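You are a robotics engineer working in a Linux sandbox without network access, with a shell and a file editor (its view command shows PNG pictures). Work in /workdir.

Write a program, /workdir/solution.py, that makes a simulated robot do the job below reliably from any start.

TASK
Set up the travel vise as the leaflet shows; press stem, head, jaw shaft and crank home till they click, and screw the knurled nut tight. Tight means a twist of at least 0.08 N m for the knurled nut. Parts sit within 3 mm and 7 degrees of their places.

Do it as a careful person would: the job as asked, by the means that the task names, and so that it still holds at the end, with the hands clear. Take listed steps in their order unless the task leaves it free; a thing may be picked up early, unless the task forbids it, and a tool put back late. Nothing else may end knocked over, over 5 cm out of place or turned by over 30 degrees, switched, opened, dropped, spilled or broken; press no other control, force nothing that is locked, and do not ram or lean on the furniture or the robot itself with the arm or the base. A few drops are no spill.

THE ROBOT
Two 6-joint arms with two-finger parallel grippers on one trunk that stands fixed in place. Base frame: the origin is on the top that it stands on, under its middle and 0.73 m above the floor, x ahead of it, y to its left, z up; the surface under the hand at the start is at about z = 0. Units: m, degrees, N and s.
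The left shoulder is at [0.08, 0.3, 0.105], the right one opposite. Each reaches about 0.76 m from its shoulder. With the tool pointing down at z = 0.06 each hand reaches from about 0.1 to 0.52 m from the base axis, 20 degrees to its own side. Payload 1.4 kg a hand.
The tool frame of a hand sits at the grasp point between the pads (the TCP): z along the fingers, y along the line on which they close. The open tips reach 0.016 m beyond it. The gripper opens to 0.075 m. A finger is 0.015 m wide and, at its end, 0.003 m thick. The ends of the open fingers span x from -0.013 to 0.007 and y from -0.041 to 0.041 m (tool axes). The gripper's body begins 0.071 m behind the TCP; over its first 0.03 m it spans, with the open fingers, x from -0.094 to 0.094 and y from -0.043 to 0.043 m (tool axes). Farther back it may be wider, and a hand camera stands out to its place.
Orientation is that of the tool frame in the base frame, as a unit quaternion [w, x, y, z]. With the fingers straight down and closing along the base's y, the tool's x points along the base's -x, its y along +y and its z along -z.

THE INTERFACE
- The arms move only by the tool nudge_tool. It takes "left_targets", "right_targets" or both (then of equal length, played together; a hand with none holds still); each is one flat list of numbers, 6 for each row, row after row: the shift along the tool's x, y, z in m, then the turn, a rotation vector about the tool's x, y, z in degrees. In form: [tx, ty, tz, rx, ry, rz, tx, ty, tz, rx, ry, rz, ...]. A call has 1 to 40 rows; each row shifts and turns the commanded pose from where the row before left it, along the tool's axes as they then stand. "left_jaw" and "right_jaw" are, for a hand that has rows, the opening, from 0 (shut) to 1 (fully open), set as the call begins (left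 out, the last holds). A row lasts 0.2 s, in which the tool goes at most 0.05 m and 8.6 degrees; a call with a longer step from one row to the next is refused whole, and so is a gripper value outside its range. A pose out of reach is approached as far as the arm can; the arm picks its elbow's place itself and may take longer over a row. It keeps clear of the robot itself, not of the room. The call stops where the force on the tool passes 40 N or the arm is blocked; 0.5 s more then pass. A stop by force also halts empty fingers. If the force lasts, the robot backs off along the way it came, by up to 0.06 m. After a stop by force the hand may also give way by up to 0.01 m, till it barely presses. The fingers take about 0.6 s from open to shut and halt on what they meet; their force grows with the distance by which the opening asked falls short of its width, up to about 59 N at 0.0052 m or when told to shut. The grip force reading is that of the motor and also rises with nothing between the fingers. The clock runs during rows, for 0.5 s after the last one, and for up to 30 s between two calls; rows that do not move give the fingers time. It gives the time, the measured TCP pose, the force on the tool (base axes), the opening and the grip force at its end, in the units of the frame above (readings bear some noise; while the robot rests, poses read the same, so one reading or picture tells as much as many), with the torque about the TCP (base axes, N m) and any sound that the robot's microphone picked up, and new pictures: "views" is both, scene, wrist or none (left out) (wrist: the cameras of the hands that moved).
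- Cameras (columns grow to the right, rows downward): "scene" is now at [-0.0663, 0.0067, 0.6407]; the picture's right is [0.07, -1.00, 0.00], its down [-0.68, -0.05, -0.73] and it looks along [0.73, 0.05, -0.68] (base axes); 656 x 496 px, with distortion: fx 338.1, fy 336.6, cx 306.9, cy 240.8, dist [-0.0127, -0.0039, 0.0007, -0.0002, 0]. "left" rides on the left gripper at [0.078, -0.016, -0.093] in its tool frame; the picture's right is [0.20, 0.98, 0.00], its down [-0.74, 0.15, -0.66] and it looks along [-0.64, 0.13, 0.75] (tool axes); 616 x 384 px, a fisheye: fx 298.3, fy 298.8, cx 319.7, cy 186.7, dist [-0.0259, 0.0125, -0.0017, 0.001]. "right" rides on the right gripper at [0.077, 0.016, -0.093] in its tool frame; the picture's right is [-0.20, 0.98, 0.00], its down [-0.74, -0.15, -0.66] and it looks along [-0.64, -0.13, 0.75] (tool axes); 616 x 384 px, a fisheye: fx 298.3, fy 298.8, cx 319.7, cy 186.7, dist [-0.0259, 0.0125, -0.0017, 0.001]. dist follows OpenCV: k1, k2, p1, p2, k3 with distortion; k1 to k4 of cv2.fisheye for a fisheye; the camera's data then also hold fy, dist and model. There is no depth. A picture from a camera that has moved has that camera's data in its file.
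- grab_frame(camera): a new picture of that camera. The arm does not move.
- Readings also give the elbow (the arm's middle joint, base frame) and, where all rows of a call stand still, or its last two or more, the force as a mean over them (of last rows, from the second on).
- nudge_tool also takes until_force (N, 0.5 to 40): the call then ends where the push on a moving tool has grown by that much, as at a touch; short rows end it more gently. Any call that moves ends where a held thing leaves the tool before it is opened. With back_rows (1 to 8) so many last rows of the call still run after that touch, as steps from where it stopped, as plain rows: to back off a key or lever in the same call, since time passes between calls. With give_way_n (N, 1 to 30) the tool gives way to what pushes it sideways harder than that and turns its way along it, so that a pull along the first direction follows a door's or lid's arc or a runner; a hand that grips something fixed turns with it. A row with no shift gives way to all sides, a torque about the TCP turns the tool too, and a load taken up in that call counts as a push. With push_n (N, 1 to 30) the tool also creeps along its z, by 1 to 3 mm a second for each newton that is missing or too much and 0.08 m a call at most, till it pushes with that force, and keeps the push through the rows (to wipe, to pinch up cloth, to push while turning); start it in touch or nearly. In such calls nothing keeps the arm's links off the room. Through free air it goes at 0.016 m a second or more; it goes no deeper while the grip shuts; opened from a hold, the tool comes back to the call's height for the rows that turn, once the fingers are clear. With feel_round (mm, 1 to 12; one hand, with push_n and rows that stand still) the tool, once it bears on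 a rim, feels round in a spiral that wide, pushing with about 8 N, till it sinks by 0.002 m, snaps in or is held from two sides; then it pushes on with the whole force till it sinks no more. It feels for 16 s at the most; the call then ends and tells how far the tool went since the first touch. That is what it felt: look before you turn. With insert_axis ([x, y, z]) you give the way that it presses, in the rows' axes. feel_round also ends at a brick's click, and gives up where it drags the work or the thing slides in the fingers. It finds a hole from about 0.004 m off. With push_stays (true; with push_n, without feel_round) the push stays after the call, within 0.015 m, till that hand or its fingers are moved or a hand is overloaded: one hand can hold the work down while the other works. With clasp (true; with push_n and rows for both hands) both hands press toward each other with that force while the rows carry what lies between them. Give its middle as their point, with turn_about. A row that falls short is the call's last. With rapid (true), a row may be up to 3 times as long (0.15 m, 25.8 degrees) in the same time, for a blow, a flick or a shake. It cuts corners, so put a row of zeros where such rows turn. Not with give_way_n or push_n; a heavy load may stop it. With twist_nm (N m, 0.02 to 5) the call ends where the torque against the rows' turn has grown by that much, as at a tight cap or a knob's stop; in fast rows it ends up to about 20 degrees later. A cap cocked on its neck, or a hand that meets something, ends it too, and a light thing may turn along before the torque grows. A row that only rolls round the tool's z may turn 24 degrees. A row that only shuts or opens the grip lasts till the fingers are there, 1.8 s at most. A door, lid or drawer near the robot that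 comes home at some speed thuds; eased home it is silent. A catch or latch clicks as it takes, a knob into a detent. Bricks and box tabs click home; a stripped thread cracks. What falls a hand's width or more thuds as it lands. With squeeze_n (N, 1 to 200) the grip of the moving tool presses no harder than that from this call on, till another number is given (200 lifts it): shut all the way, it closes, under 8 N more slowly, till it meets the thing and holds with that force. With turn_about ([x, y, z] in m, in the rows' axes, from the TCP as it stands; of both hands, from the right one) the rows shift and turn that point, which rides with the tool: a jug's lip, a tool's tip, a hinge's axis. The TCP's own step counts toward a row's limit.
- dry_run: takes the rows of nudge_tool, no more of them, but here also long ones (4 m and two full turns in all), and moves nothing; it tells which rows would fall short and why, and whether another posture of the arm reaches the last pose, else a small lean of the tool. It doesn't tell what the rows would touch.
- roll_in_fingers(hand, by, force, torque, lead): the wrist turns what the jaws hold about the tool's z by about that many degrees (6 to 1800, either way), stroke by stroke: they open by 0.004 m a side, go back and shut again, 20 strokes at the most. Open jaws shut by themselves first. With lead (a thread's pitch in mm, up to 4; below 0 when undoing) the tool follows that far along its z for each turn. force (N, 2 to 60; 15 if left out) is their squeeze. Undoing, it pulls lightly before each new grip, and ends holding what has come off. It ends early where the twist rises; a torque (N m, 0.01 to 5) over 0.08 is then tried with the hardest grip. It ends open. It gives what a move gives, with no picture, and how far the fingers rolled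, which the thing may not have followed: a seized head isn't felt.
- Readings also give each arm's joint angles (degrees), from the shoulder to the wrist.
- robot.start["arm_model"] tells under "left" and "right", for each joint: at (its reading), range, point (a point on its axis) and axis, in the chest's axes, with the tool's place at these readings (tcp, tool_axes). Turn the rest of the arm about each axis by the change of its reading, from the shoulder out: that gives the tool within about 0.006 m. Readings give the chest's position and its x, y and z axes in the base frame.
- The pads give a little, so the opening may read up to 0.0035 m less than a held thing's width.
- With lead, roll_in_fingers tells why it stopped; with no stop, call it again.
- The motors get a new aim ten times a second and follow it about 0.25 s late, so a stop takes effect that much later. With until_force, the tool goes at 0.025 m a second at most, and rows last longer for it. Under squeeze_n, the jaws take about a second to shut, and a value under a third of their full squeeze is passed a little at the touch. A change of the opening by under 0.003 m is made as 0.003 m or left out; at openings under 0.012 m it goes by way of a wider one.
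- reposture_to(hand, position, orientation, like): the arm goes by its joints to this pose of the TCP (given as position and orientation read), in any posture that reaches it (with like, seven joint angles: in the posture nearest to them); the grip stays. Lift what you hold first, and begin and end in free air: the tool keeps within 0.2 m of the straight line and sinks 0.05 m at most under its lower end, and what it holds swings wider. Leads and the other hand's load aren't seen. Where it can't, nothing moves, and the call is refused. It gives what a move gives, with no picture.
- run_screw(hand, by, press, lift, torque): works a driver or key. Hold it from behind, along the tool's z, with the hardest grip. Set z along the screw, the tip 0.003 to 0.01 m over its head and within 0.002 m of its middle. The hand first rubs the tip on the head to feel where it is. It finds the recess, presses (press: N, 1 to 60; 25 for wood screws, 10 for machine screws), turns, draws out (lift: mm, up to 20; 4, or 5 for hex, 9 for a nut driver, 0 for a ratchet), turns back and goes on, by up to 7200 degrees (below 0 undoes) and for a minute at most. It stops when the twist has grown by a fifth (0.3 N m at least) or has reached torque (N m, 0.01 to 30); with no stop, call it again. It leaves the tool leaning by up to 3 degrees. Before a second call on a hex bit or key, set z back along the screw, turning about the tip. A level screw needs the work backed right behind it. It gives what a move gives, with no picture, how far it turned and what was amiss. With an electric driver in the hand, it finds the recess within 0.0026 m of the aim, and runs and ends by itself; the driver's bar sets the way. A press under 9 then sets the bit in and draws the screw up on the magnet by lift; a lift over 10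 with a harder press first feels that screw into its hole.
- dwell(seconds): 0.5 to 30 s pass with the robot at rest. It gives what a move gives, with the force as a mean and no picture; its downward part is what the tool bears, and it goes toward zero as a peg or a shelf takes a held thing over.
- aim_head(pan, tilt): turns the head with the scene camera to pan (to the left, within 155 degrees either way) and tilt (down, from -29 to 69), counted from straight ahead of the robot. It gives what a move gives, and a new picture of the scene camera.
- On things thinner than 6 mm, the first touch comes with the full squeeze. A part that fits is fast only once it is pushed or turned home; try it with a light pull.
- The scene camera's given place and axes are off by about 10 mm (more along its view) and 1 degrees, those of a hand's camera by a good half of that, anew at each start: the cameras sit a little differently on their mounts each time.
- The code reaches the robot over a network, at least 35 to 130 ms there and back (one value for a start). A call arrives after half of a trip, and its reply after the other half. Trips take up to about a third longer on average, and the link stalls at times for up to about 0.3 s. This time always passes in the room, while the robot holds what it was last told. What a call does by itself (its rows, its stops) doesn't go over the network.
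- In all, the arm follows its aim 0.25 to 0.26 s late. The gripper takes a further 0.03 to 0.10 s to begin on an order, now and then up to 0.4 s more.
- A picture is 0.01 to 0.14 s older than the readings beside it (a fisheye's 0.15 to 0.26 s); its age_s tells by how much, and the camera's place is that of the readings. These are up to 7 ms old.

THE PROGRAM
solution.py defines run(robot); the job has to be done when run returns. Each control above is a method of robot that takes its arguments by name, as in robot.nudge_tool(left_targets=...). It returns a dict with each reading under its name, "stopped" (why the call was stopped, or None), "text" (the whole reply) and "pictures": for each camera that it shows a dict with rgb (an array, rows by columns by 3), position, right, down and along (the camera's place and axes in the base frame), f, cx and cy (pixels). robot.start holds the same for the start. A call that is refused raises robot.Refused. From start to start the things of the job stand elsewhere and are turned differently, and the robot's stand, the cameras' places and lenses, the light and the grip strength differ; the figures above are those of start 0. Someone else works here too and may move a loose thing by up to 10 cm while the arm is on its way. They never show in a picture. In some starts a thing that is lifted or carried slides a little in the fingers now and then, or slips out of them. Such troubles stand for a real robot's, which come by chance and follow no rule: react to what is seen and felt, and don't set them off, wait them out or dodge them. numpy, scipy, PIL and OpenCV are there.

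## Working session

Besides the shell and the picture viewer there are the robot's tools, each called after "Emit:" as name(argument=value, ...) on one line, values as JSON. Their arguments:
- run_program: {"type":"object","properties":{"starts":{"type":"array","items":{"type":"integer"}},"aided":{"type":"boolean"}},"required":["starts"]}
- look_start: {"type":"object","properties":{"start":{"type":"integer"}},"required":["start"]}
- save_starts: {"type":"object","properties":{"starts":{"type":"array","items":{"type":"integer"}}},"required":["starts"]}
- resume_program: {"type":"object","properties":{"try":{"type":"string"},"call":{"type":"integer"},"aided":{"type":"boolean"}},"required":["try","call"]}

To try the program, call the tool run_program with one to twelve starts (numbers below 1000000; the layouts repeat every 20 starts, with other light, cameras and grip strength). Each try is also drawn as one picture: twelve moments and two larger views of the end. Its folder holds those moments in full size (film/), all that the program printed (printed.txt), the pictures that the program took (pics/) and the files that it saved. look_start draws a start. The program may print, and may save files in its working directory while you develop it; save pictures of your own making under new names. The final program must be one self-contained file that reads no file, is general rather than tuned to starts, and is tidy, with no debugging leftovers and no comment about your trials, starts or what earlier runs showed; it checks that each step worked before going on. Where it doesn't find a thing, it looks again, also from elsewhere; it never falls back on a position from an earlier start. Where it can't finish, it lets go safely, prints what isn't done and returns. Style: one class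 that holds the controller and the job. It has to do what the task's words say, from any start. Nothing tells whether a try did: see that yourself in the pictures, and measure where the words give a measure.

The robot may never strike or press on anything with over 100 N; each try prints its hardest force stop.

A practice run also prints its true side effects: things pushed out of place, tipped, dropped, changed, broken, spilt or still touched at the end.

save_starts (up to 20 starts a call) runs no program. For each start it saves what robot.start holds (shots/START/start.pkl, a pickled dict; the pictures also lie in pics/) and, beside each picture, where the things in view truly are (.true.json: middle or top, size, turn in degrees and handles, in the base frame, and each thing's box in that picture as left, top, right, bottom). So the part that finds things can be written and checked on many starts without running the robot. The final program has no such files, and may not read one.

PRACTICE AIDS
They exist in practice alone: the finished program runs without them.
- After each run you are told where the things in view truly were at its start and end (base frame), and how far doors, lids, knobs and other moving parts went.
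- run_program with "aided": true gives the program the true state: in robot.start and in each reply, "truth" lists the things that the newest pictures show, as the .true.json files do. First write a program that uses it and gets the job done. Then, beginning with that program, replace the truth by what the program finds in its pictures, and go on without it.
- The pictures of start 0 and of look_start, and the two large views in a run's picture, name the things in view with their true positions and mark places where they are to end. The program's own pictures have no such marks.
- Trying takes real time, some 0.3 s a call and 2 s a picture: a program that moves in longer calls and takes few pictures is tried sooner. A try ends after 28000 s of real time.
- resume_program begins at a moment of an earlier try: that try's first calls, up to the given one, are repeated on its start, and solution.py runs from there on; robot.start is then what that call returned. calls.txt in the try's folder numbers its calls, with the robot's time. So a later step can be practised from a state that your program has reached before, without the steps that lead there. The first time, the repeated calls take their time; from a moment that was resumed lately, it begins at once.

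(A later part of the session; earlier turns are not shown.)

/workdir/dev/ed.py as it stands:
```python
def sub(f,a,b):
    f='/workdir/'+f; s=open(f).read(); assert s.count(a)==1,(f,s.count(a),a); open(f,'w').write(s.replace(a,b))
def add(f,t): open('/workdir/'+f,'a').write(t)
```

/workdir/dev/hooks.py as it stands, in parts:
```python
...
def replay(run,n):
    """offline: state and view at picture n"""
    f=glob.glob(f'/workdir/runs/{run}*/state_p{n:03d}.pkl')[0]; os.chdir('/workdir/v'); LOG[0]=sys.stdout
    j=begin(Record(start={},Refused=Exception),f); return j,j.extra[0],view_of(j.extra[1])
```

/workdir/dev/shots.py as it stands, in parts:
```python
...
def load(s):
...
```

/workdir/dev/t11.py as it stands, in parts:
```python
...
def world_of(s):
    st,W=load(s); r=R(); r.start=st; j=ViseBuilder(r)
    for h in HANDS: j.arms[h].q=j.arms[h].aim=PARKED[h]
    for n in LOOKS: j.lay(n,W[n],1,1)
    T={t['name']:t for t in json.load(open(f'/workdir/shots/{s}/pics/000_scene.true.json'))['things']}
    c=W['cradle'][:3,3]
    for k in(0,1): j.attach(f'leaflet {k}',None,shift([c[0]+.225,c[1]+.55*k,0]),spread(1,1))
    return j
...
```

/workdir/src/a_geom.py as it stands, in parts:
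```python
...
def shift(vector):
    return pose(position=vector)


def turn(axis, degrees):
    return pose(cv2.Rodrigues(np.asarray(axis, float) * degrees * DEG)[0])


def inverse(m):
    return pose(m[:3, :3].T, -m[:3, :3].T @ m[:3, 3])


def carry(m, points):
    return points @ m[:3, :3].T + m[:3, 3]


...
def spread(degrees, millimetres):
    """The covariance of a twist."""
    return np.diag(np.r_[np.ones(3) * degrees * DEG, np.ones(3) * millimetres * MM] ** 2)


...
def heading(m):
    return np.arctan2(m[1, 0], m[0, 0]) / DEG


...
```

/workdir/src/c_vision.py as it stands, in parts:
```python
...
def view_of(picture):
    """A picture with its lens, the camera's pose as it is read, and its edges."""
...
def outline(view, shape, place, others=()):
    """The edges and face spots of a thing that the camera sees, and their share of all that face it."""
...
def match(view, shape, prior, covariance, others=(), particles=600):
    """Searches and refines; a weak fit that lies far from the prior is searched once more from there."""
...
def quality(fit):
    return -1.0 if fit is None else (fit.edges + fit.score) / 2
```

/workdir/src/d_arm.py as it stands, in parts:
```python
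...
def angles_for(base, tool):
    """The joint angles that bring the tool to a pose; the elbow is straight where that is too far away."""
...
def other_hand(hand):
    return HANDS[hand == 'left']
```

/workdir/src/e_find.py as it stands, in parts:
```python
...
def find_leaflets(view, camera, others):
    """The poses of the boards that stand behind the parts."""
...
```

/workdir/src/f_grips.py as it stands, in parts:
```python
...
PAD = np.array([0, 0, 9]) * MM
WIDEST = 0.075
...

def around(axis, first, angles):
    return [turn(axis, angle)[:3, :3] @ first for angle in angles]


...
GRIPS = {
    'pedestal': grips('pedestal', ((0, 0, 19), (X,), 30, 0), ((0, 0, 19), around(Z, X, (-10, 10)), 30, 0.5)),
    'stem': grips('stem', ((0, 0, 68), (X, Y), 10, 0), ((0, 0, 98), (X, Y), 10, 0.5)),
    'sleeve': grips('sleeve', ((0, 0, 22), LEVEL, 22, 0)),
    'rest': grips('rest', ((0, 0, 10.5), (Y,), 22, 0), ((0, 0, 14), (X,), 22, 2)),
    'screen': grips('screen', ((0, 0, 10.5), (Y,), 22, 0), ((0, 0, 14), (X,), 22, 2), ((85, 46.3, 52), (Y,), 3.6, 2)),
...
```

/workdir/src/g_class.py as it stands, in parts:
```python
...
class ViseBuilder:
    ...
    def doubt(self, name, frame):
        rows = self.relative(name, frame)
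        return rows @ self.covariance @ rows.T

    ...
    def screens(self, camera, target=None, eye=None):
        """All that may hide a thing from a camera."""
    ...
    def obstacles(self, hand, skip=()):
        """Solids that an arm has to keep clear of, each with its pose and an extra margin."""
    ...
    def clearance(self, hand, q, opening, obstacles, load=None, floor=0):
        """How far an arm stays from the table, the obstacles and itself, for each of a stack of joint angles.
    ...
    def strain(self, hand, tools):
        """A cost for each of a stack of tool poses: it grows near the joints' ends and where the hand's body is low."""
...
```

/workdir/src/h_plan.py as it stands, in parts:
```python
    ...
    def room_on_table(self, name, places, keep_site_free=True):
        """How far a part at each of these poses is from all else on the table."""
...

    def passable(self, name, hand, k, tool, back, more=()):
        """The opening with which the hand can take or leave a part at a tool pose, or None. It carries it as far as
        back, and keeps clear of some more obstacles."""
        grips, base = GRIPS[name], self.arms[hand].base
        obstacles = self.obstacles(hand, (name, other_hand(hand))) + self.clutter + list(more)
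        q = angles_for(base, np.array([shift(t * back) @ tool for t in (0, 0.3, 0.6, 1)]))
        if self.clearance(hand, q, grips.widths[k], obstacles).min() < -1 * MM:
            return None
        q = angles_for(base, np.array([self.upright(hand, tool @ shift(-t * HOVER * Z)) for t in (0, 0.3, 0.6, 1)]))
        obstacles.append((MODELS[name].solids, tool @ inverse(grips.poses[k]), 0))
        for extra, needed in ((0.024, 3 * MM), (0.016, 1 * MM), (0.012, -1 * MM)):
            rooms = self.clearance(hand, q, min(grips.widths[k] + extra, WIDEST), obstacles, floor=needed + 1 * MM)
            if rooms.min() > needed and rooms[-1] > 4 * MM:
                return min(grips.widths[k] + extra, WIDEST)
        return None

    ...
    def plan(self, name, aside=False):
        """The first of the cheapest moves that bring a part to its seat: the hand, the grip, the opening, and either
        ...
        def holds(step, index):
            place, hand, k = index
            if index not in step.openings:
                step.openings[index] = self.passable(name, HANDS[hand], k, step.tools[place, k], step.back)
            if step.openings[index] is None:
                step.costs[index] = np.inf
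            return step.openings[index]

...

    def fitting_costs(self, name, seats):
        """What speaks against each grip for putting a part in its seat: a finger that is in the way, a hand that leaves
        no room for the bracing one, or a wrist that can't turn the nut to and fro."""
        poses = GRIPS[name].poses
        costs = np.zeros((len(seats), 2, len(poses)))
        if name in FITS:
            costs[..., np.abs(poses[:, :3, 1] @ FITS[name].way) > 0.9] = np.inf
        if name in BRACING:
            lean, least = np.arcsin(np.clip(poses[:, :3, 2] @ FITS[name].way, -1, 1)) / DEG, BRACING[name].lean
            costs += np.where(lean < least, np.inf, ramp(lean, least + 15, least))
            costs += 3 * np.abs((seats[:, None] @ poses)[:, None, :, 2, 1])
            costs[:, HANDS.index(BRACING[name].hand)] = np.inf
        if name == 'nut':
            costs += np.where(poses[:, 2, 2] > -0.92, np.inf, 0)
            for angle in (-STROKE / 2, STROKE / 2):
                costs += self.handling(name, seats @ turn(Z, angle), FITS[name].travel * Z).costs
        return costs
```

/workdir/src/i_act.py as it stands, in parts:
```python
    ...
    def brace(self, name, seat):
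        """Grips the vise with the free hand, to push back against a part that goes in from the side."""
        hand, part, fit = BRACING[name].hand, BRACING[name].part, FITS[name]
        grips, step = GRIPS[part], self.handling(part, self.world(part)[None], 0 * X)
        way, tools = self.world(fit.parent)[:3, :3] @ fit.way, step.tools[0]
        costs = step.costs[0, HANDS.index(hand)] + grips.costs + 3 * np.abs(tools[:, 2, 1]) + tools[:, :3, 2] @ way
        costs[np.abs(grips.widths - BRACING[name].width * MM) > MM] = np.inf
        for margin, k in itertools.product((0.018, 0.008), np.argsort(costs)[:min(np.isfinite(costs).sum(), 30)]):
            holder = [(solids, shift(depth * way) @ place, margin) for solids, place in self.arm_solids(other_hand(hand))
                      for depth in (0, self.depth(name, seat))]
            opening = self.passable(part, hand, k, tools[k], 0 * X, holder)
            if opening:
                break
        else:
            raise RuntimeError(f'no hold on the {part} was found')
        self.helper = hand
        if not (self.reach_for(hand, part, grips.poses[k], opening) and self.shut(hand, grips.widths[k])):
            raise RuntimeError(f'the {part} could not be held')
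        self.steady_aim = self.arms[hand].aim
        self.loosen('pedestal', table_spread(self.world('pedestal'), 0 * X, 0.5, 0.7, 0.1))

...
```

View /workdir/runs/045_start0/film.png

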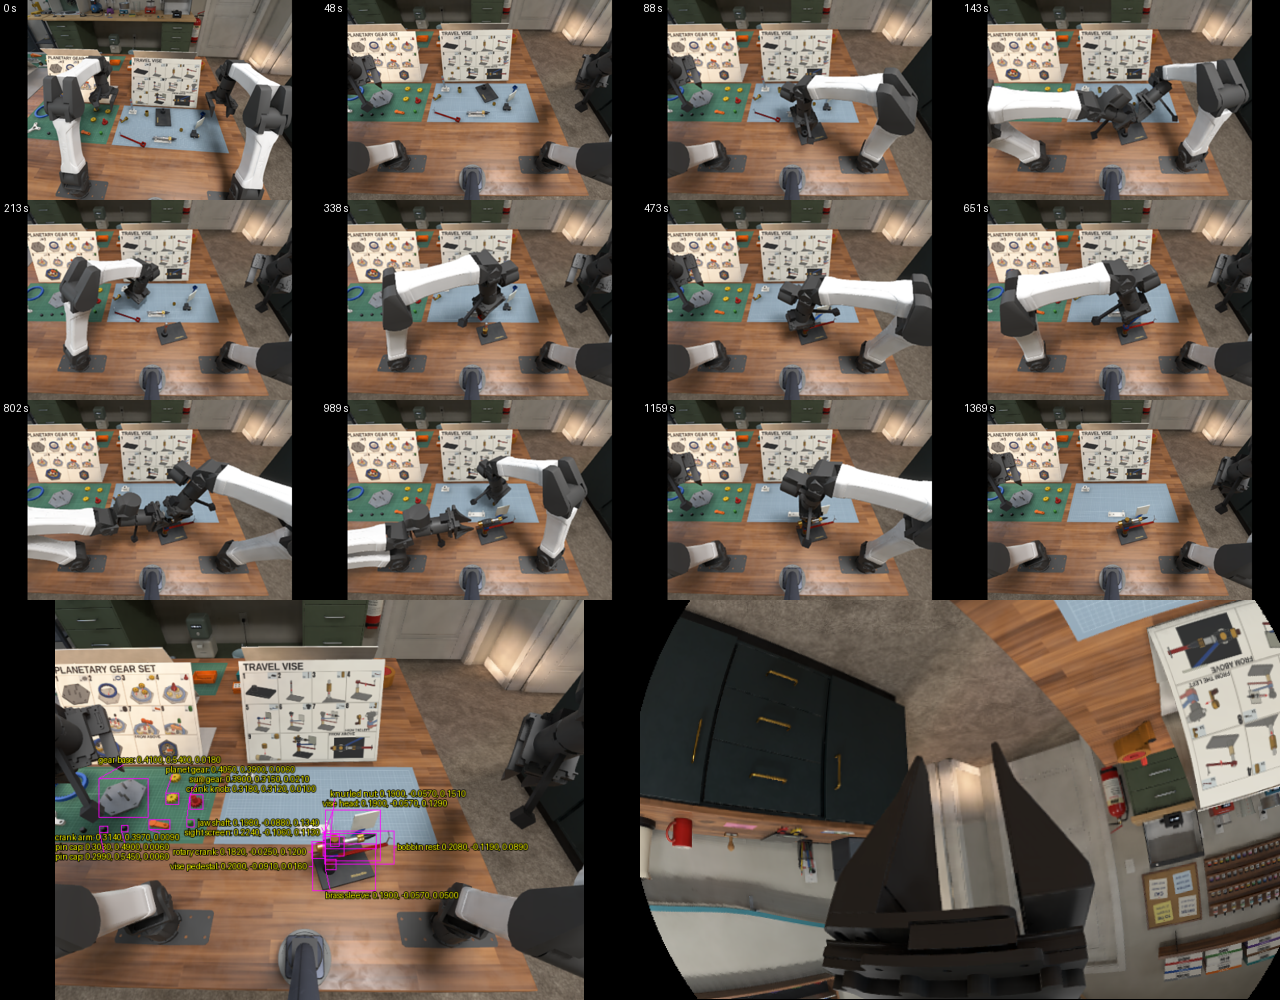

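```bash
cd /workdir; sed -n 1,30p runs/045_start0/log.txt | cut -c1-220; ls runs/045_start0 | grep -v "^o\|state_p"; du -sh runs/045_start0 runs; df -h /workdir | tail -1
```

```text
 spot 2 scene pedestal True pede 85 at [453.6, -29.0, 16.0] yaw -177.9 0.5s
 spot 2 scene screen True scre 60 d2.1,0.1 at [447.4, -240.2, 32.6] yaw 128.0 0.1s
 spot 2 scene rest True rest 76 at [289.3, 126.9, 22.0] yaw 69.8 0.4s
 spot 2 scene shaft True shaf 64 at [302.6, -39.2, 24.0] yaw -91.4 1.4s
 spot 2 scene stem True stem 68 d0.7,0.5 at [478.9, 157.8, 60.0] yaw -85.1 0.5s
 spot 2 scene head True head 72 d0.5,0.5 at [340.8, -195.2, 11.0] yaw -94.4 4.0s
 spot 2 scene crank True cran 73 d0.3,1.3 at [414.5, 197.0, 8.2] yaw -139.8 1.9s
 spot 2 scene sleeve True slee 79 d0.4,1.1 at [461.1, 68.1, 18.0] yaw 51.3 0.3s
 spot 2 scene nut True nut 86 at [367.9, -129.1, 6.8] yaw 0.4 0.1s
STEP overview True at [452.9, -29.2, 16.0] yaw -177.9
== checkpoint overview call 2 t 4.5 offs [[0.0, 0.0, 0.0, 0.0, 0.0, 0.0], [0.0, 0.0, 0.0, 0.0, 0.0, 0.0]]
 look 4 r   
 spot 4 right pedestal True pede 87 d19.4,2.1 at [455.1, -22.1, 16.0] yaw -178.5 0.2s
PLAN pedestal right grip 92 seat 0 cost 0.9 open 46 q [22.0, 52.0, 57.0, 67.0, 70.0, 101.0] -> [52.0, 28.0, 98.0, 71.0, 81.0, 27.0] [185.0, -60.0, 0.0] 0.0s
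 look 7 r pede 75 d2.7,0.5  
 look 10 r pede 78 d3.4,1.0  
 jaw 18 right 0 -> 30.8 58.9
 look 20 r pede 72 d6.3,10.4  
   # 21 nudge_tool stopped in row 19 (right hand): the held thing left the tool; the commanded pose is now the measured one heard: thud | stopped in row 19 (right hand): the held thing left the tool; the commanded pose i
TROUBLE 21 stopped in row 19 (right hand): the held thing left the tool; the commanded pose is now the measured one drive < follow < travel < put < set_pedestal
== checkpoint t21 call 21 t 42.3 offs [[0.0, 0.0, 0.0, 0.0, 0.0, 0.0], [-0.4, 0.1, 0.0, 1.6, 0.7, -1.3]]
 spot 24 scene pedestal True pede 85 d1.0,0.1 at [454.6, -85.3, 16.0] yaw -155.6 0.7s
 look 26 r   
 spot 26 right pedestal True pede 84 d1.7,0.4 at [454.8, -85.3, 16.0] yaw -155.7 0.4s
PLAN pedestal right grip 26 seat 0 cost 0.5 open 46 q [23.0, 53.0, 50.0, 77.0, 90.0, 89.0] -> [56.0, 11.0, 116.0, 54.0, 90.0, 42.0] [185.0, -60.0, 0.0] 0.0s
 look 29 r pede 81 d0.5,0.3  
 look 32 r pede 78 d0.6,0.3  
 jaw 37 right 0 -> 30.8 59.2
 look 39 r pede 58 d0.9,1.0  
 look 42 r pede 83  
calls.txt
film
film.png
log.txt
pics
printed.txt
screw.pkl
solution.py
state_clear_hands.pkl
state_crank.pkl
state_crankheld.pkl
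state_head.pkl
state_headheld.pkl
state_nut.pkl
state_nutheld.pkl
state_overview.pkl
state_rest.pkl
state_restheld.pkl
state_screen.pkl
state_screenheld.pkl
state_set_pedestal.pkl
state_shaft.pkl
state_shaftheld.pkl
state_sleeve.pkl
state_sleeveheld.pkl
state_stem.pkl
state_stemheld.pkl
state_t21.pkl
state_t358.pkl
281M	runs/045_start0
826M	runs
/dev/vda        252G  2.6G   79G   4% /
```

```bash
cd /workdir/dev; cat shots.py; (timeout 560 python t11.py 0 1 2 3 4 5 6 7 8 9 > /tmp/a.txt 2>&1 &) ; timeout 560 python t11.py 10 11 12 13 14 15 16 17 18 19 > /tmp/b.txt 2>&1; sleep 20; cat /tmp/a.txt /tmp/b.txt
```

```text
from env import *
def load(s):
    st=pickle.load(open(f'/workdir/shots/{s}/start.pkl','rb')); T={}
    for c in('scene','left','right'):
        for t in json.load(open(f'/workdir/shots/{s}/pics/000_{c}.true.json'))['things']: T[t['name']]=t
    W={n:true_pose(n,T[k]) for n,k in TRUE.items() if k in T}
    if 'stem' in W: W['holder']=W['stem']
    if 'shaft' in W: W['cradle']=W['shaft']
    return st,W
0: | pedL0.8 steL0.0 sleL0.0 resL1.3 scrR0.0 heaR>12.0 heaR>7.4 heaR0.0 shaR0.2 craL>10.8 craL0.2 nutR1.3
1: resL>3.0 nutL>4.3 | pedR0.0 steL0.0 sleL0.0 resL0.0 scrR2.0 heaL>7.3 heaL0.0 shaR0.9 craR>9.4 craL0.2 nutR1.3
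2: scrR>3.0 | pedR0.0 steL0.0 sleL0.0 resR0.0 scrR0.0 heaL>7.3 heaL0.0 shaR0.9 craR>9.3 craL0.2 nutL>4.3 nutR1.3
3: resL>3.0 | pedL0.0 steL0.0 sleR0.0 resL0.0 scrR2.4 heaR>10.9 heaL>7.3 heaL0.0 shaR0.2 craL>9.3 craL0.2 nutR1.3
4: resL>3.0 | pedL0.0 steL0.0 sleL0.0 resL0.0 scrR0.0 heaR>7.3 heaL0.0 shaR0.2 craL>13.3 craL>9.3 craL0.2 nutR1.3
5: resL>3.0 nutL>4.4 | pedL1.0 steL0.0 sleL0.0 resL0.0 scrR0.3 heaL>7.3 heaL0.0 shaR0.2 craL>10.0 craL0.2 nutR1.3
6: scrL>5.0 | pedL1.3 steL0.0 sleR0.0 resR0.0 scrL0.0 heaL>10.8 heaL>7.3 heaL0.0 shaR0.2 craR>9.4 craL0.3 nutR>5.4 nutR1.3
7: scrL>3.0 | pedL0.0 steL0.0 sleL0.0 resL0.0 scrL0.0 heaL>7.3 heaL0.0 shaR0.2 craL>13.3 craR>9.4 craL0.3 nutR1.3
8: nutL>4.3 | pedR0.1 steL0.0 sleR0.0 resR0.0 scrR2.0 heaR>7.4 heaR0.0 shaR0.2 crank!!(2s) nutR1.3
9: resL>6.5 | pedL0.0 steL0.0 sleR0.0 resL0.0 scrR0.3 heaL>7.3 heaL0.0 shaR0.2 craL>9.3 craL0.2 nutR1.3
10: resL>3.0 | pedL0.0 steL0.0 sleR0.0 resL0.0 scrR0.0 heaR>7.3 heaL0.0 shaR0.2 craL>9.3 craL0.2 nutL>4.3 nutR1.3
11: resL>3.0 | pedR1.2 steL0.0 sleR0.0 resL0.0 scrR2.0 heaL>10.8 heaL>7.3 heaL0.0 shaR0.2 craR>9.5 craL0.2 nutR1.3
12: heaL>10.8 craR>9.9 | pedR1.4 steL0.0 sleR0.0 resR0.0 scrR2.3 heaL>7.3 heaL0.0 shaR0.2 craL0.2 nut!!(1s)
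13: | pedR0.0 steL0.0 sleR0.0 resR0.0 scrR0.0 heaL>7.3 heaL0.0 shaR0.9 craR>9.3 craL0.2 nutR1.3
14: resL>3.0 nutL>4.3 | pedL0.0 steL0.0 sleL0.0 resL0.0 scrR0.0 heaR>7.3 heaL0.0 shaR0.2 craL>9.3 craL0.2 nutR1.3
15: nutR>4.3 | pedR0.0 steL0.0 sleL0.0 resR2.1 scrR0.0 head!!(1s) shaR0.2 craL>9.3 craL0.2 nutR1.3
16: resL>3.0 craL>9.9 | pedR0.0 steL0.0 sleL0.0 resL0.0 scrR2.0 heaL>7.3 heaL0.0 shaR0.9 craL0.2 nutR1.3
17: resR>3.0 craL>9.3 nutL>4.3 | pedL0.0 steL0.0 sleR0.0 resL0.0 scrR>3.0 scrL0.0 heaL>7.4 heaL0.0 shaR0.2 craL0.2 nutR1.3
18: | pedR0.0 steR0.0 sleR0.0 resR0.3 scrR0.0 heaL>7.3 heaL0.0 shaR1.0 craR>9.3 craL0.3 nutR1.3
19: resR>3.2 | pedL0.0 steL0.0 sleL0.0 resL0.0 scrR2.0 head!!(1s) shaR0.2 craL>10.8 craL0.2 nutR1.3
```

```bash
cd /workdir/dev; cat > t21.py <<'E'
from shots import *
for s in range(20):
    st,W=load(s)
    print(s,' '.join(f"{n[:4]}({W[n][0,3]*100:.0f},{W[n][1,3]*100:.0f})" for n in LOOKS))
E
python t21.py; ls /workdir/shots/8/pics; python - <<'E'
import cv2,numpy as np
ims=[cv2.imread(f'/workdir/shots/{s}/pics/000_scene.png') for s in (8,12,15,19)]
cv2.imwrite('/workdir/v/a.jpg',np.vstack([np.hstack(ims[:2]),np.hstack(ims[2:])]))
E
```

```text
0 pede(49,-2) scre(50,-26) rest(27,8) shaf(30,-2) stem(48,17) head(34,-18) cran(42,19) slee(47,8) nut(37,-12)
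1 pede(14,2) scre(28,-31) rest(15,-16) shaf(26,3) stem(44,22) head(40,-11) cran(28,12) slee(20,29) nut(25,-11)
2 pede(36,-1) scre(14,10) rest(30,-16) shaf(26,3) stem(44,22) head(33,15) cran(21,18) slee(39,25) nut(42,14)
3 pede(20,0) scre(38,-31) rest(21,-16) shaf(30,-2) stem(48,17) head(37,-5) cran(35,19) slee(50,-1) nut(20,20)
4 pede(16,15) scre(41,-16) rest(14,-7) shaf(30,3) stem(48,22) head(46,1) cran(27,34) slee(45,8) nut(36,-6)
5 pede(43,-10) scre(38,-33) rest(21,-4) shaf(30,-7) stem(48,12) head(36,19) cran(32,5) slee(46,5) nut(22,1)
6 pede(42,-11) scre(10,-2) rest(44,-29) shaf(30,-2) stem(48,17) head(27,23) cran(37,10) slee(27,7) nut(29,-13)
7 pede(36,10) scre(18,1) rest(29,-13) shaf(30,-2) stem(48,17) head(36,-2) cran(47,5) slee(50,24) nut(24,6)
8 pede(41,-14) scre(44,-36) rest(26,-27) shaf(30,-7) stem(48,12) head(30,14) cran(57,21) slee(40,-24) nut(21,-2)
9 pede(33,16) scre(51,-40) rest(15,-25) shaf(30,-2) stem(48,17) head(50,24) cran(49,11) slee(41,5) nut(39,-12)
10 pede(40,-2) scre(46,-29) rest(18,-3) shaf(30,-2) stem(48,17) head(50,5) cran(29,20) slee(33,10) nut(42,13)
11 pede(40,-20) scre(32,-36) rest(15,-11) shaf(30,-12) stem(48,7) head(46,-2) cran(39,10) slee(48,-26) nut(35,-3)
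12 pede(45,-24) scre(50,-45) rest(26,-30) shaf(30,-22) stem(48,-3) head(23,-17) cran(24,-4) slee(44,4) nut(59,3)
13 pede(12,-4) scre(43,2) rest(38,-20) shaf(26,3) stem(44,22) head(33,11) cran(20,19) slee(30,-4) nut(16,10)
14 pede(46,1) scre(45,-17) rest(24,-9) shaf(30,-2) stem(48,17) head(29,20) cran(39,20) slee(40,15) nut(17,-3)
15 pede(45,-7) scre(38,-31) rest(39,-44) shaf(30,-12) stem(48,7) head(54,17) cran(31,-2) slee(43,6) nut(29,-24)
16 pede(34,3) scre(40,-30) rest(18,-13) shaf(26,3) stem(44,22) head(30,18) cran(19,2) slee(39,15) nut(42,-16)
17 pede(43,1) scre(40,-32) rest(18,-18) shaf(30,-2) stem(48,17) head(51,-7) cran(23,1) slee(47,-15) nut(18,-3)
18 pede(45,-32) scre(47,-53) rest(20,-37) shaf(30,-32) stem(48,-13) head(40,-14) cran(31,-20) slee(36,-9) nut(47,-21)
19 pede(30,22) scre(37,-16) rest(17,-15) shaf(30,3) stem(48,22) head(56,29) cran(50,30) slee(47,16) nut(35,-0)
000_left.json
000_left.png
000_left.true.json
000_right.json
000_right.png
000_right.true.json
000_scene.json
000_scene.png
000_scene.true.json
```

View /workdir/v/a.jpg

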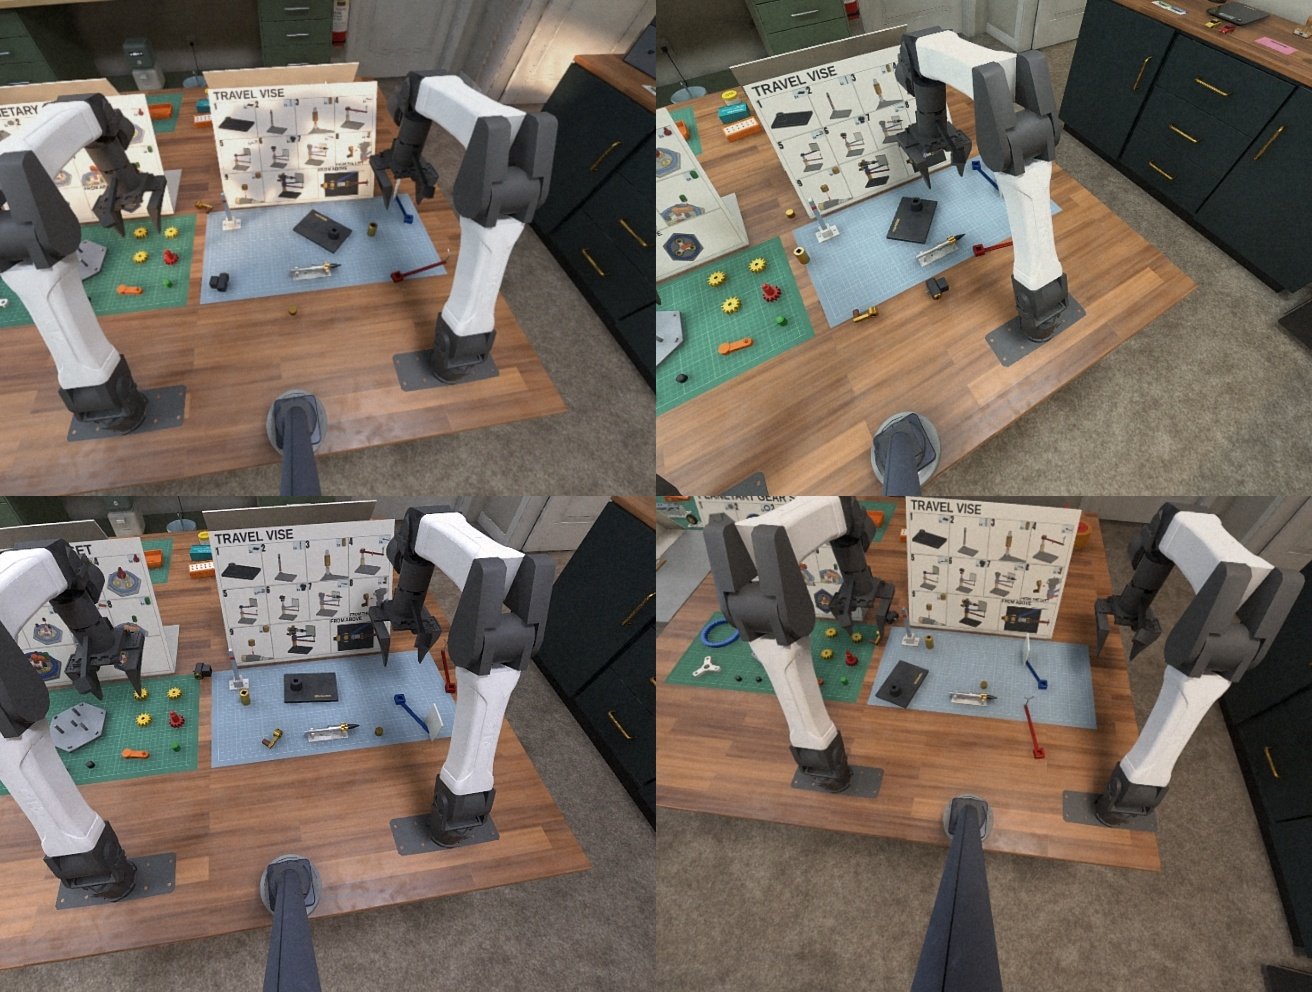

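```bash
cd /workdir/dev; cat ed.py; python - <<'E'
from ed import *
# passable takes the grip itself
sub('src/h_plan.py','''    def passable(self, name, hand, k, tool, back, more=()):
        """The opening with which the hand can take or leave a part at a tool pose, or None. It carries it as far as
        back, and keeps clear of some more obstacles."""
        grips, base = GRIPS[name], self.arms[hand].base
''','''    def passable(self, name, hand, grips, k, tool, back, more=()):
        """The opening with which the hand can take or leave a part in a grip at a tool pose, or None. It carries it
        as far as back, and keeps clear of some more obstacles."""
        base = self.arms[hand].base
''')
sub('src/h_plan.py','self.passable(name, HANDS[hand], k, step','self.passable(name, HANDS[hand], grips, k, step')
sub('src/i_act.py','self.passable(part, hand, k, tools[k]','self.passable(part, hand, grips, k, tools[k]')
add('src/f_grips.py','''def around(axis, first, angles):''','') if 0 else None
sub('src/f_grips.py','''def around(axis, first, angles):''','''def loose_grips(name, world):
    """Pinches from all sides on a part as it lies, which need not fit its faces and serve only to haul it."""
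    shape, found = MODELS[name], []
    point = shape.middle if shape.radius < 0.04 else LOOKS[name].anchor
    tips = np.array(list(itertools.product((-8, 7), (-1, 1), (12, 16)))) * MM
    for yaw, lean, tilt in itertools.product(range(0, 360, 15), range(110, 251, 10), (0, -12, 12)):
        tool = shift(carry(world, point)) @ turn(Z, yaw) @ turn(Y, lean) @ turn(X, tilt) @ shift(-PAD)
        points = carry(inverse(tool) @ world, shape.points)
        across = points[(np.abs(points[:, 0] + 0.01) < 0.022) & (points[:, 2] < 0.02), 1]
        tool = tool @ shift(Y * (across.min() + across.max()) / 2)
        tool[2, 3] += max(3 * MM - carry(tool, tips + np.sign(tips) * Y * (np.ptp(across) / 2 + 0.008))[:, 2].min(), 0)
        found.append((inverse(world) @ tool, np.ptp(across), abs(tilt) / 8 + np.ptp(across) / 0.02))
    poses, widths, costs = map(np.array, zip(*found))
    return Record(poses=poses, widths=widths, costs=np.where(widths < WIDEST - 0.012, costs, np.inf))


def around(axis, first, angles):''')
sub('src/h_plan.py','''    def fitting_costs(self, name, seats):''','''    def plan_haul(self, name):
        """A pinch and a level shift that bring a part out of a corner: the hand, the grip, the opening, the shift."""
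        world = self.world(name)
        grips, moves = loose_grips(name, world), [d * way for d in (0.06, 0.09, 0.12) for way in around(Z, X, range(0, 360, 15))]
        tools, moves = world @ grips.poses, np.array(moves)
        ways = np.array([[shift(t * move) @ world for t in np.linspace(0.2, 1, 6)] for move in moves])
        rooms = self.room_on_table(name, ways.reshape(-1, 4, 4), False).reshape(len(moves), -1)
        worth = rooms[:, -1] - 0.3 * np.linalg.norm(ways[:, -1, :2, 3] - [0.3, 0], axis=1)
        moves = [moves[m] for m in np.argsort(-worth) if rooms[m].min() > -3 * MM and rooms[m, -1] > 0.005]
        costs = np.array([self.strain(hand, tools) + grips.costs for hand in HANDS])
        for h, k in zip(*np.unravel_index(np.argsort(costs, axis=None)[:np.isfinite(costs).sum()], costs.shape)):
            hand = HANDS[h]
            opening = self.passable(name, hand, grips, k, tools[k], 0 * X)
            for move in moves[:12] if opening else ():
                if (self.strain(hand, shift(move) @ tools[k]) < np.inf and self.passable(name, hand, grips, k, tools[k], move)
                        and self.passable(name, hand, grips, k, shift(move) @ tools[k], 0 * X)):
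                    return hand, grips.poses[k], opening, move
        raise RuntimeError(f'the {name} lies where no hand can get at it')

    def fitting_costs(self, name, seats):''')
E
cat > t22.py <<'E'
from t11 import *
for s,n in((8,'crank'),(12,'nut'),(15,'head'),(19,'head')):
    j=world_of(s)
    for o in list(LOOKS):
        if o=='stem': j.things.pop(o)
    t=time.time()
    try:
        h,g,o,m=j.plan_haul(n); T=j.world(n)@g; print(s,n,h,o,m*1000,T[:3,2],T[:3,1],T[:3,3]*1000,angles_for(j.arms[h].base,T)/DEG,time.time()-t)
        j.lay(n,shift(m)@j.world(n),1,1); print(j.plan(n).cost)
    except RuntimeError as e: print(s,e,time.time()-t)
E
python t22.py
```

```text
def sub(f,a,b):
    f='/workdir/'+f; s=open(f).read(); assert s.count(a)==1,(f,s.count(a),a); open(f,'w').write(s.replace(a,b))
def add(f,t): open('/workdir/'+f,'a').write(t)
8 crank left 0.03314137495503594 [-120.    0.    0.] [ 0.35  0.19 -0.92] [-0.81  0.55 -0.2 ] [552.19 196.08  23.92] [-12.24  41.2   72.04  48.68  75.21 -67.76] 0.18386530876159668
9.275631840010018
12 the nut lies where no hand can get at it 0.1497509479522705
15 head left 0.0635573862777765 [-115.91  -31.06    0.  ] [ 0.48  0.13 -0.87] [-0.26  0.97  0.  ] [533.23 157.67  20.36] [-19.73  37.43  80.44  36.75  73.45 -30.98] 0.2037491798400879
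7.334648861238185
19 the head lies where no hand can get at it 0.3966817855834961
```

```bash
cd /workdir/dev; python - <<'E'
from ed import *
s=open('/workdir/src/h_plan.py').read()
a=s.index('    def plan_haul'); b=s.index('    def fitting_costs')
s=s[:a]+'''    def plan_haul(self, name):
        """A pinch that lifts a part out of a corner in which no proper grip fits: the hand, the grip, the opening."""
        grips = loose_grips(name, self.world(name))
        tools = self.world(name) @ grips.poses
        costs = np.array([self.strain(hand, tools) + self.strain(hand, shift(LIFT * Z) @ tools) for hand in HANDS])
        costs += grips.costs + self.random.uniform(0, 1, costs.shape)
        for h, k in zip(*np.unravel_index(np.argsort(costs, axis=None)[:np.isfinite(costs).sum()], costs.shape)):
            opening = self.passable(name, HANDS[h], grips, k, tools[k], LIFT * Z)
            if opening:
                return HANDS[h], grips.poses[k], opening
        raise RuntimeError(f'the {name} lies where no hand can get at it')

'''+s[b:]
open('/workdir/src/h_plan.py','w').write(s)
E
cat > t22.py <<'E'
from t11 import *
for s,n in((8,'crank'),(12,'nut'),(15,'head'),(19,'head')):
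    j=world_of(s)
    for o in ['stem','sleeve']: j.things.pop(o)
    t=time.time()
    print(s,n,carry(j.world(n),MODELS[n].middle)*1000,j.world('leaflet 0')[:3,3]*1000)
    try:
        h,g,o=j.plan_haul(n); T=j.world(n)@g; print(s,n,h,o,T[:3,2],T[:3,1],T[:3,3]*1000,angles_for(j.arms[h].base,T)/DEG,time.time()-t)
    except RuntimeError as e: print(s,e,time.time()-t)
    g=loose_grips(n,j.world(n)); tools=j.world(n)@g.poses
    for h in HANDS:
        ok=np.isfinite(j.strain(h,tools))
        if ok.any():
            c=np.array([j.clearance(h,angles_for(j.arms[h].base,tools[k:k+1]),g.widths[k]+.012,j.obstacles(h,(n,other_hand(h))),floor=.03)[0] for k in np.nonzero(ok)[0]]); k=np.nonzero(ok)[0][c.argmax()]
            print('  ',h,ok.sum(),np.sort(c)[::-1][:8]*1000,tools[k][:3,2],tools[k][:3,1])
    st,W=load(s); v=view_of(st['pictures']['scene'])
    print([ (v.read@f.place)[:3,3]*1000 for f in find_leaflets(v,v.read,[])])
E
python t22.py
```

```text
8 crank [552.   200.     8.29] [530.  -70.8   0. ]
8 crank left 0.03314137495503594 [ 0.35  0.19 -0.92] [-0.81  0.55 -0.2 ] [552.19 196.08  23.92] [-12.24  41.2   72.04  48.68  75.21 -67.76] 0.11677670478820801
   left 180 [ 4.42  3.85  1.69  0.61  0.38  0.19 -0.   -0.36] [ 0.65 -0.13 -0.75] [0.37 0.91 0.16]
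[array([532.11, -71.24,   9.89])]
12 nut [586.    26.     6.85] [ 530.  -220.8    0. ]
12 the nut lies where no hand can get at it 0.12163472175598145
   left 32 [ -4.34  -4.92  -5.67  -7.24  -9.02  -9.65 -10.02 -10.03] [ 0.49 -0.21 -0.85] [ 0.1   0.98 -0.18]
   right 11 [-17.44 -22.37 -22.45 -22.86 -27.21 -27.89 -27.93 -28.01] [ 0.65 -0.13 -0.75] [0.37 0.91 0.16]
[array([ 542.22, -218.21,   15.02]), array([541.84, 203.84,   3.08])]
15 head [537. 161.  11.] [ 530.  -120.8    0. ]
15 head left 0.0635573862777765 [ 0.48  0.13 -0.87] [-0.26  0.97  0.  ] [533.23 157.67  20.36] [-19.73  37.43  80.44  36.75  73.45 -30.98] 0.14339709281921387
   left 189 [10.68  9.18  7.13  6.97  6.78  6.44  6.37  5.68] [ 0.66  0.04 -0.75] [0.12 0.98 0.16]
[array([ 545.48, -120.42,    5.09])]
19 head [568. 297.  11.] [530.   29.2   0. ]
19 the head lies where no hand can get at it 0.30538082122802734
   left 166 [-1.64 -2.18 -2.49 -3.41 -4.33 -4.93 -5.96 -5.98] [ 0.33 -0.42 -0.85] [0.92 0.35 0.18]
[array([554.93,  33.83,   4.2 ])]
```

```bash
cd /workdir/dev; cat > t23.py <<'E'
from hooks import *
import hooks
for f in sorted(glob.glob('/workdir/runs/045*/state_p*.pkl'))[::4]:
    n=int(f[-7:-4]) if f[-8]=='p' else int(f[-8:-4])
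    j,c,v=replay('045',n); os.chdir('/workdir/dev')
    if c=='scene': continue
    out=f'{n} {c} '
    for L in('leaflet 0','leaflet 1'):
        if L not in j.things: continue
        b=j.world(L); sd=np.sqrt(np.diag(j.doubt(L,c)))[3:]*1000
        seen=outline(v,MODELS['leaflet'],inverse(j.world(EYES[c]))@b,j.screens(c,L))
        fit=match(v,MODELS['leaflet'],inverse(j.world(EYES[c]))@b,j.doubt(L,EYES[c])+spread(.3,2),j.screens(c,L)) if seen.share>.15 else None
        out+=f'| {np.round(b[:3,3]*1000)} {heading(b):.1f} sd {np.round(sd,1)} sh {seen.share:.2f} q {quality(fit):.2f} '+(str(np.round((j.world(EYES[c])@fit.place)[:3,3]*1000)) if fit else '')
    print(out)
E
python t23.py
```

```text
4 right | [543. 523.   0.] 0.2 sd [27.7 14.  27.8] sh 0.58 q 0.87 [547. 536.  30.]| [551. -39.   0.] 4.0 sd [15.3 13.9  9.9] sh 0.43 q 0.89 [548. -20.   6.]
39 right | [542. 530.   0.] 0.5 sd [14.7  3.7  4.8] sh 0.00 q -1.00 | [552. -32.   0.] 4.2 sd [2.9 3.4 1.8] sh 0.16 q 0.92 [557. -34.   1.]
61 left | [545. 530.   0.] 0.4 sd [11.2  3.9  8.4] sh 0.60 q 0.86 [551. 538.   5.]| [553. -32.   0.] 4.1 sd [7.1 3.6 5.4] sh 0.59 q 0.89 [553. -30.   4.]
81 right | [541. 534.   0.] 0.6 sd [8.4 4.7 9.7] sh 0.33 q 0.86 [536. 535. -14.]| [552. -29.   0.] 4.3 sd [3.1 4.5 4.5] sh 0.00 q -1.00 
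109 left | [541. 534.   0.] 0.6 sd [9.2 5.3 5.2] sh 0.00 q -1.00 | [552. -29.   0.] 4.4 sd [2.8 5.1 3.6] sh 0.45 q 0.94 [549. -31.   4.]
144 left | [541. 534.   0.] 0.6 sd [7.3 3.4 4.2] sh 0.00 q -1.00 | [552. -28.   0.] 4.4 sd [3.1 3.1 2.2] sh 0.38 q 0.92 [552. -27.   1.]
154 left | [541. 534.   0.] 0.6 sd [6.5 3.5 3.9] sh 0.00 q -1.00 | [552. -29.   0.] 4.3 sd [3.3 3.1 2.3] sh 0.21 q 0.96 [551. -29.   1.]
169 left | [541. 535.   0.] 0.6 sd [7.2 4.3 3.8] sh 0.00 q -1.00 | [552. -28.   0.] 4.3 sd [2.7 4.1 2.4] sh 0.00 q -1.00 
242 left | [541. 534.   0.] 0.6 sd [6.1 3.8 3. ] sh 0.50 q 0.86 [545. 538.   0.]| [552. -28.   0.] 4.3 sd [3.2 3.4 2.3] sh 0.27 q 0.93 [552. -27.  -0.]
261 left | [541. 534.   0.] 0.6 sd [6.3 3.9 3. ] sh 0.00 q -1.00 | [551. -28.   0.] 4.3 sd [2.7 3.7 2.1] sh 0.42 q 0.92 [551. -29.   3.]
295 right | [540. 535.   0.] 0.6 sd [7.8 3.4 3.7] sh 0.00 q -1.00 | [551. -28.   0.] 4.3 sd [3.1 3.  2. ] sh 0.65 q 0.93 [555. -23.   2.]
314 right | [541. 534.   0.] 0.5 sd [6.6 4.4 3.9] sh 0.65 q 0.87 [549. 534.   8.]| [550. -28.   0.] 4.2 sd [2.6 4.1 2.4] sh 0.12 q -1.00 
342 right | [541. 534.   0.] 0.5 sd [6.3 4.1 3.5] sh 0.56 q 0.87 [547. 534.   7.]| [550. -29.   0.] 4.2 sd [2.5 3.8 2.1] sh 0.14 q -1.00 
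372 left | [540. 535.   0.] 0.6 sd [5.5 3.4 2.5] sh 0.00 q -1.00 | [550. -28.   0.] 4.3 sd [2.5 3.  2.1] sh 0.47 q 0.95 [549. -26.   5.]
388 right | [540. 535.   0.] 0.5 sd [6.7 3.2 3.6] sh 0.00 q -1.00 | [549. -28.   0.] 4.2 sd [2.6 2.7 1.8] sh 0.06 q -1.00 
418 right | [540. 535.   0.] 0.5 sd [6.1 3.1 3.5] sh 0.68 q 0.89 [542. 535.  -5.]| [549. -28.   0.] 4.2 sd [2.6 2.7 2. ] sh 0.44 q 0.83 [551. -26.   1.]
445 right | [540. 534.   0.] 0.5 sd [5.2 3.5 3.6] sh 0.00 q -1.00 | [548. -29.   0.] 4.2 sd [2.5 3.  1.8] sh 0.00 q -1.00 
461 left | [540. 534.   0.] 0.5 sd [5.7 3.7 2.5] sh 0.00 q -1.00 | [548. -29.   0.] 4.2 sd [2.6 3.3 2. ] sh 0.48 q 0.95 [546. -21.   6.]
523 right | [540. 534.   0.] 0.5 sd [5.4 3.1 3.8] sh 0.68 q 0.87 [530. 538.   5.]| [548. -29.   0.] 4.2 sd [2.5 2.6 1.9] sh 0.21 q 0.93 [544. -24.   1.]
541 right | [539. 535.   0.] 0.5 sd [5.7 3.7 3.9] sh 0.91 q 0.87 [542. 534.   4.]| [548. -28.   0.] 4.2 sd [2.6 3.3 2.4] sh 0.37 q 0.95 [551. -28.   4.]
551 right | [539. 535.   0.] 0.5 sd [5.5 3.4 2.6] sh 0.89 q 0.86 [541. 533.   3.]| [548. -28.   0.] 4.2 sd [2.4 3.  1.8] sh 0.37 q 0.95 [551. -28.   4.]
563 left | [539. 535.   0.] 0.5 sd [5.  3.3 2.8] sh 0.00 q -1.00 | [548. -28.   0.] 4.2 sd [2.6 2.8 2.7] sh 0.54 q 0.96 [550. -27.   5.]
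576 right | [539. 535.   0.] 0.5 sd [5.5 3.4 2.9] sh 0.93 q 0.87 [531. 536.   1.]| [547. -28.   0.] 4.2 sd [2.4 3.  1.9] sh 0.34 q 0.95 [547. -26.   3.]
622 right | [539. 535.   0.] 0.5 sd [5.6 3.7 3.8] sh 0.97 q 0.88 [538. 535.   5.]| [547. -28.   0.] 4.2 sd [2.6 3.3 2.3] sh 0.29 q 0.95 [550. -27.   4.]
638 left | [538. 536.   0.] 0.6 sd [4.6 2.9 1.7] sh 0.00 q -1.00 | [547. -27.   0.] 4.2 sd [2.8 2.4 1.8] sh 0.08 q -1.00 
662 left | [538. 536.   0.] 0.6 sd [4.9 3.1 1.9] sh 0.00 q -1.00 | [547. -27.   0.] 4.2 sd [2.5 2.6 1.8] sh 0.20 q 0.93 [551. -25.   4.]
687 left | [538. 536.   0.] 0.6 sd [4.6 3.  2.7] sh 0.00 q -1.00 | [547. -27.   0.] 4.2 sd [2.4 2.6 2.3] sh 0.52 q 0.95 [550. -26.   3.]
700 left | [538. 536.   0.] 0.5 sd [4.6 3.  2.7] sh 0.00 q -1.00 | [547. -27.   0.] 4.2 sd [2.4 2.6 2.3] sh 0.52 q 0.94 [550. -27.   3.]
715 left | [538. 536.   0.] 0.5 sd [4.6 3.  2.6] sh 0.00 q -1.00 | [547. -27.   0.] 4.2 sd [2.4 2.5 2.2] sh 0.53 q 0.95 [551. -25.   2.]
738 left | [538. 536.   0.] 0.5 sd [4.6 3.1 2.7] sh 0.00 q -1.00 | [547. -27.   0.] 4.2 sd [2.5 2.6 2.5] sh 0.49 q 0.92 [544. -25.  -2.]
765 right | [538. 536.   0.] 0.6 sd [5.7 3.  3.2] sh 0.00 q -1.00 | [547. -27.   0.] 4.2 sd [2.5 2.6 1.9] sh 0.30 q 0.95 [551. -23.   2.]
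786 left | [538. 536.   0.] 0.6 sd [4.9 3.3 2.6] sh 0.00 q -1.00 | [547. -28.   0.] 4.2 sd [2.6 2.9 2.6] sh 0.60 q 0.90 [547. -21.   4.]
```

```bash
cd /workdir/dev; python - <<'E'
from ed import *
sub('dev/t11.py','c[0]+.225,c[1]+.55*k','c[0]+.243,c[1]+.56*k')
s=open('/workdir/src/f_grips.py').read()
a=s.index('def loose_grips'); b=s.index('def around(')
s=s[:a]+'''def loose_grips(name, world):
    """Pinches from all sides on a part as it lies. They need not fit its faces, and one finger may come to it first."""
    shape, found = MODELS[name], []
    point = carry(world, shape.middle if shape.radius < 0.04 else LOOKS[name].anchor)
    for yaw, lean, tilt in itertools.product(range(0, 360, 15), range(110, 251, 10), (0, -12, 12)):
        tool = shift(point) @ turn(Z, yaw) @ turn(Y, lean) @ turn(X, tilt) @ shift(-PAD)
        points = carry(inverse(tool) @ world, shape.points)
        across = points[(np.abs(points[:, 0] + 0.01) < 0.022) & (points[:, 2] < 0.02), 1]
        for aside in (0, -0.01, 0.01):
            width, grip = np.ptp(across) + 2 * abs(aside), tool @ shift(((across.min() + across.max()) / 2 + aside) * Y)
            tips = np.array(list(itertools.product((-0.004, 0.007), (-width / 2 - 0.008, width / 2 + 0.008), [0.016])))
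            grip[2, 3] += max(3 * MM - carry(grip, tips)[:, 2].min(), 0)
            if width < WIDEST - 0.012 and carry(grip, tips)[:, 2].reshape(2, 2).min(0).max() < 1.6 * point[2]:
                found.append((inverse(world) @ grip, width, abs(tilt) / 8 + width / 0.02))
    poses, widths, costs = map(np.array, zip(*found))
    return Record(poses=poses, widths=widths, costs=costs)


'''+s[b:]
open('/workdir/src/f_grips.py','w').write(s)
E
cat > t22.py <<'E'
from t11 import *
for s,n in((8,'crank'),(12,'nut'),(15,'head'),(19,'head')):
  for dx in (0,-.02):
    j=world_of(s)
    for k in(0,1): j.things[f'leaflet {k}'].local[0,3]+=dx
    for o in ['stem','sleeve']: j.things.pop(o)
    try: print('plan',j.plan(n).cost,end=' ')
    except RuntimeError as e: print(e,end=' ')
    t=time.time()
    try:
        h,g,o=j.plan_haul(n); T=j.world(n)@g; print(s,n,h,o,T[:3,2],T[:3,1],T[:3,3]*1000,angles_for(j.arms[h].base,T)/DEG,time.time()-t)
    except RuntimeError as e: print(s,e,time.time()-t)
E
python t22.py
```

```text
plan 9.275631840010018 8 crank left 0.04514137495503594 [ 0.35  0.19 -0.92] [-0.81  0.55 -0.2 ] [552.19 196.08  23.73] [-12.24  41.2   72.07  48.64  75.21 -67.76] 0.15775799751281738
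plan 9.275631840010018 8 crank left 0.03314137495503594 [ 0.35  0.19 -0.92] [-0.81  0.55 -0.2 ] [552.19 196.08  23.73] [-12.24  41.2   72.07  48.64  75.21 -67.76] 0.1358809471130371
no grip on the nut was found 12 nut left 0.03004137492424975 [ 0.45 -0.45 -0.77] [0.71 0.71 0.  ] [581.91  30.09  19.76] [-24.9   50.4   62.44  28.93 102.76  15.66] 0.130173921585083
no grip on the nut was found 12 the nut lies where no hand can get at it 0.1903369426727295
no grip on the head was found 15 head left 0.07164944434650702 [ 0.3  -0.17 -0.94] [0.5  0.87 0.  ] [533.82 161.65  20.43] [-15.85  44.23  66.99  49.35  94.79  13.32] 0.11041688919067383
no grip on the head was found 15 head left 0.060823868709490775 [ 0.24  0.24 -0.94] [-0.71  0.71  0.  ] [534.35 159.3   20.43] [-18.13  50.51  55.11  65.04  72.24 -61.67] 0.12656831741333008
no grip on the head was found 19 head left 0.06263536266152257 [ 0.43 -0.25 -0.87] [0.5  0.87 0.  ] [564.17 299.37  20.36] [  2.7   39.41  77.2   37.48 105.67  29.08] 0.1382153034210205
no grip on the head was found 19 head left 0.06078499087036823 [ 0.59 -0.3  -0.75] [0.6  0.79 0.16] [563.4  300.63  24.65] [  3.52  30.04  96.4   16.2  109.47  37.49] 0.37906908988952637
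```

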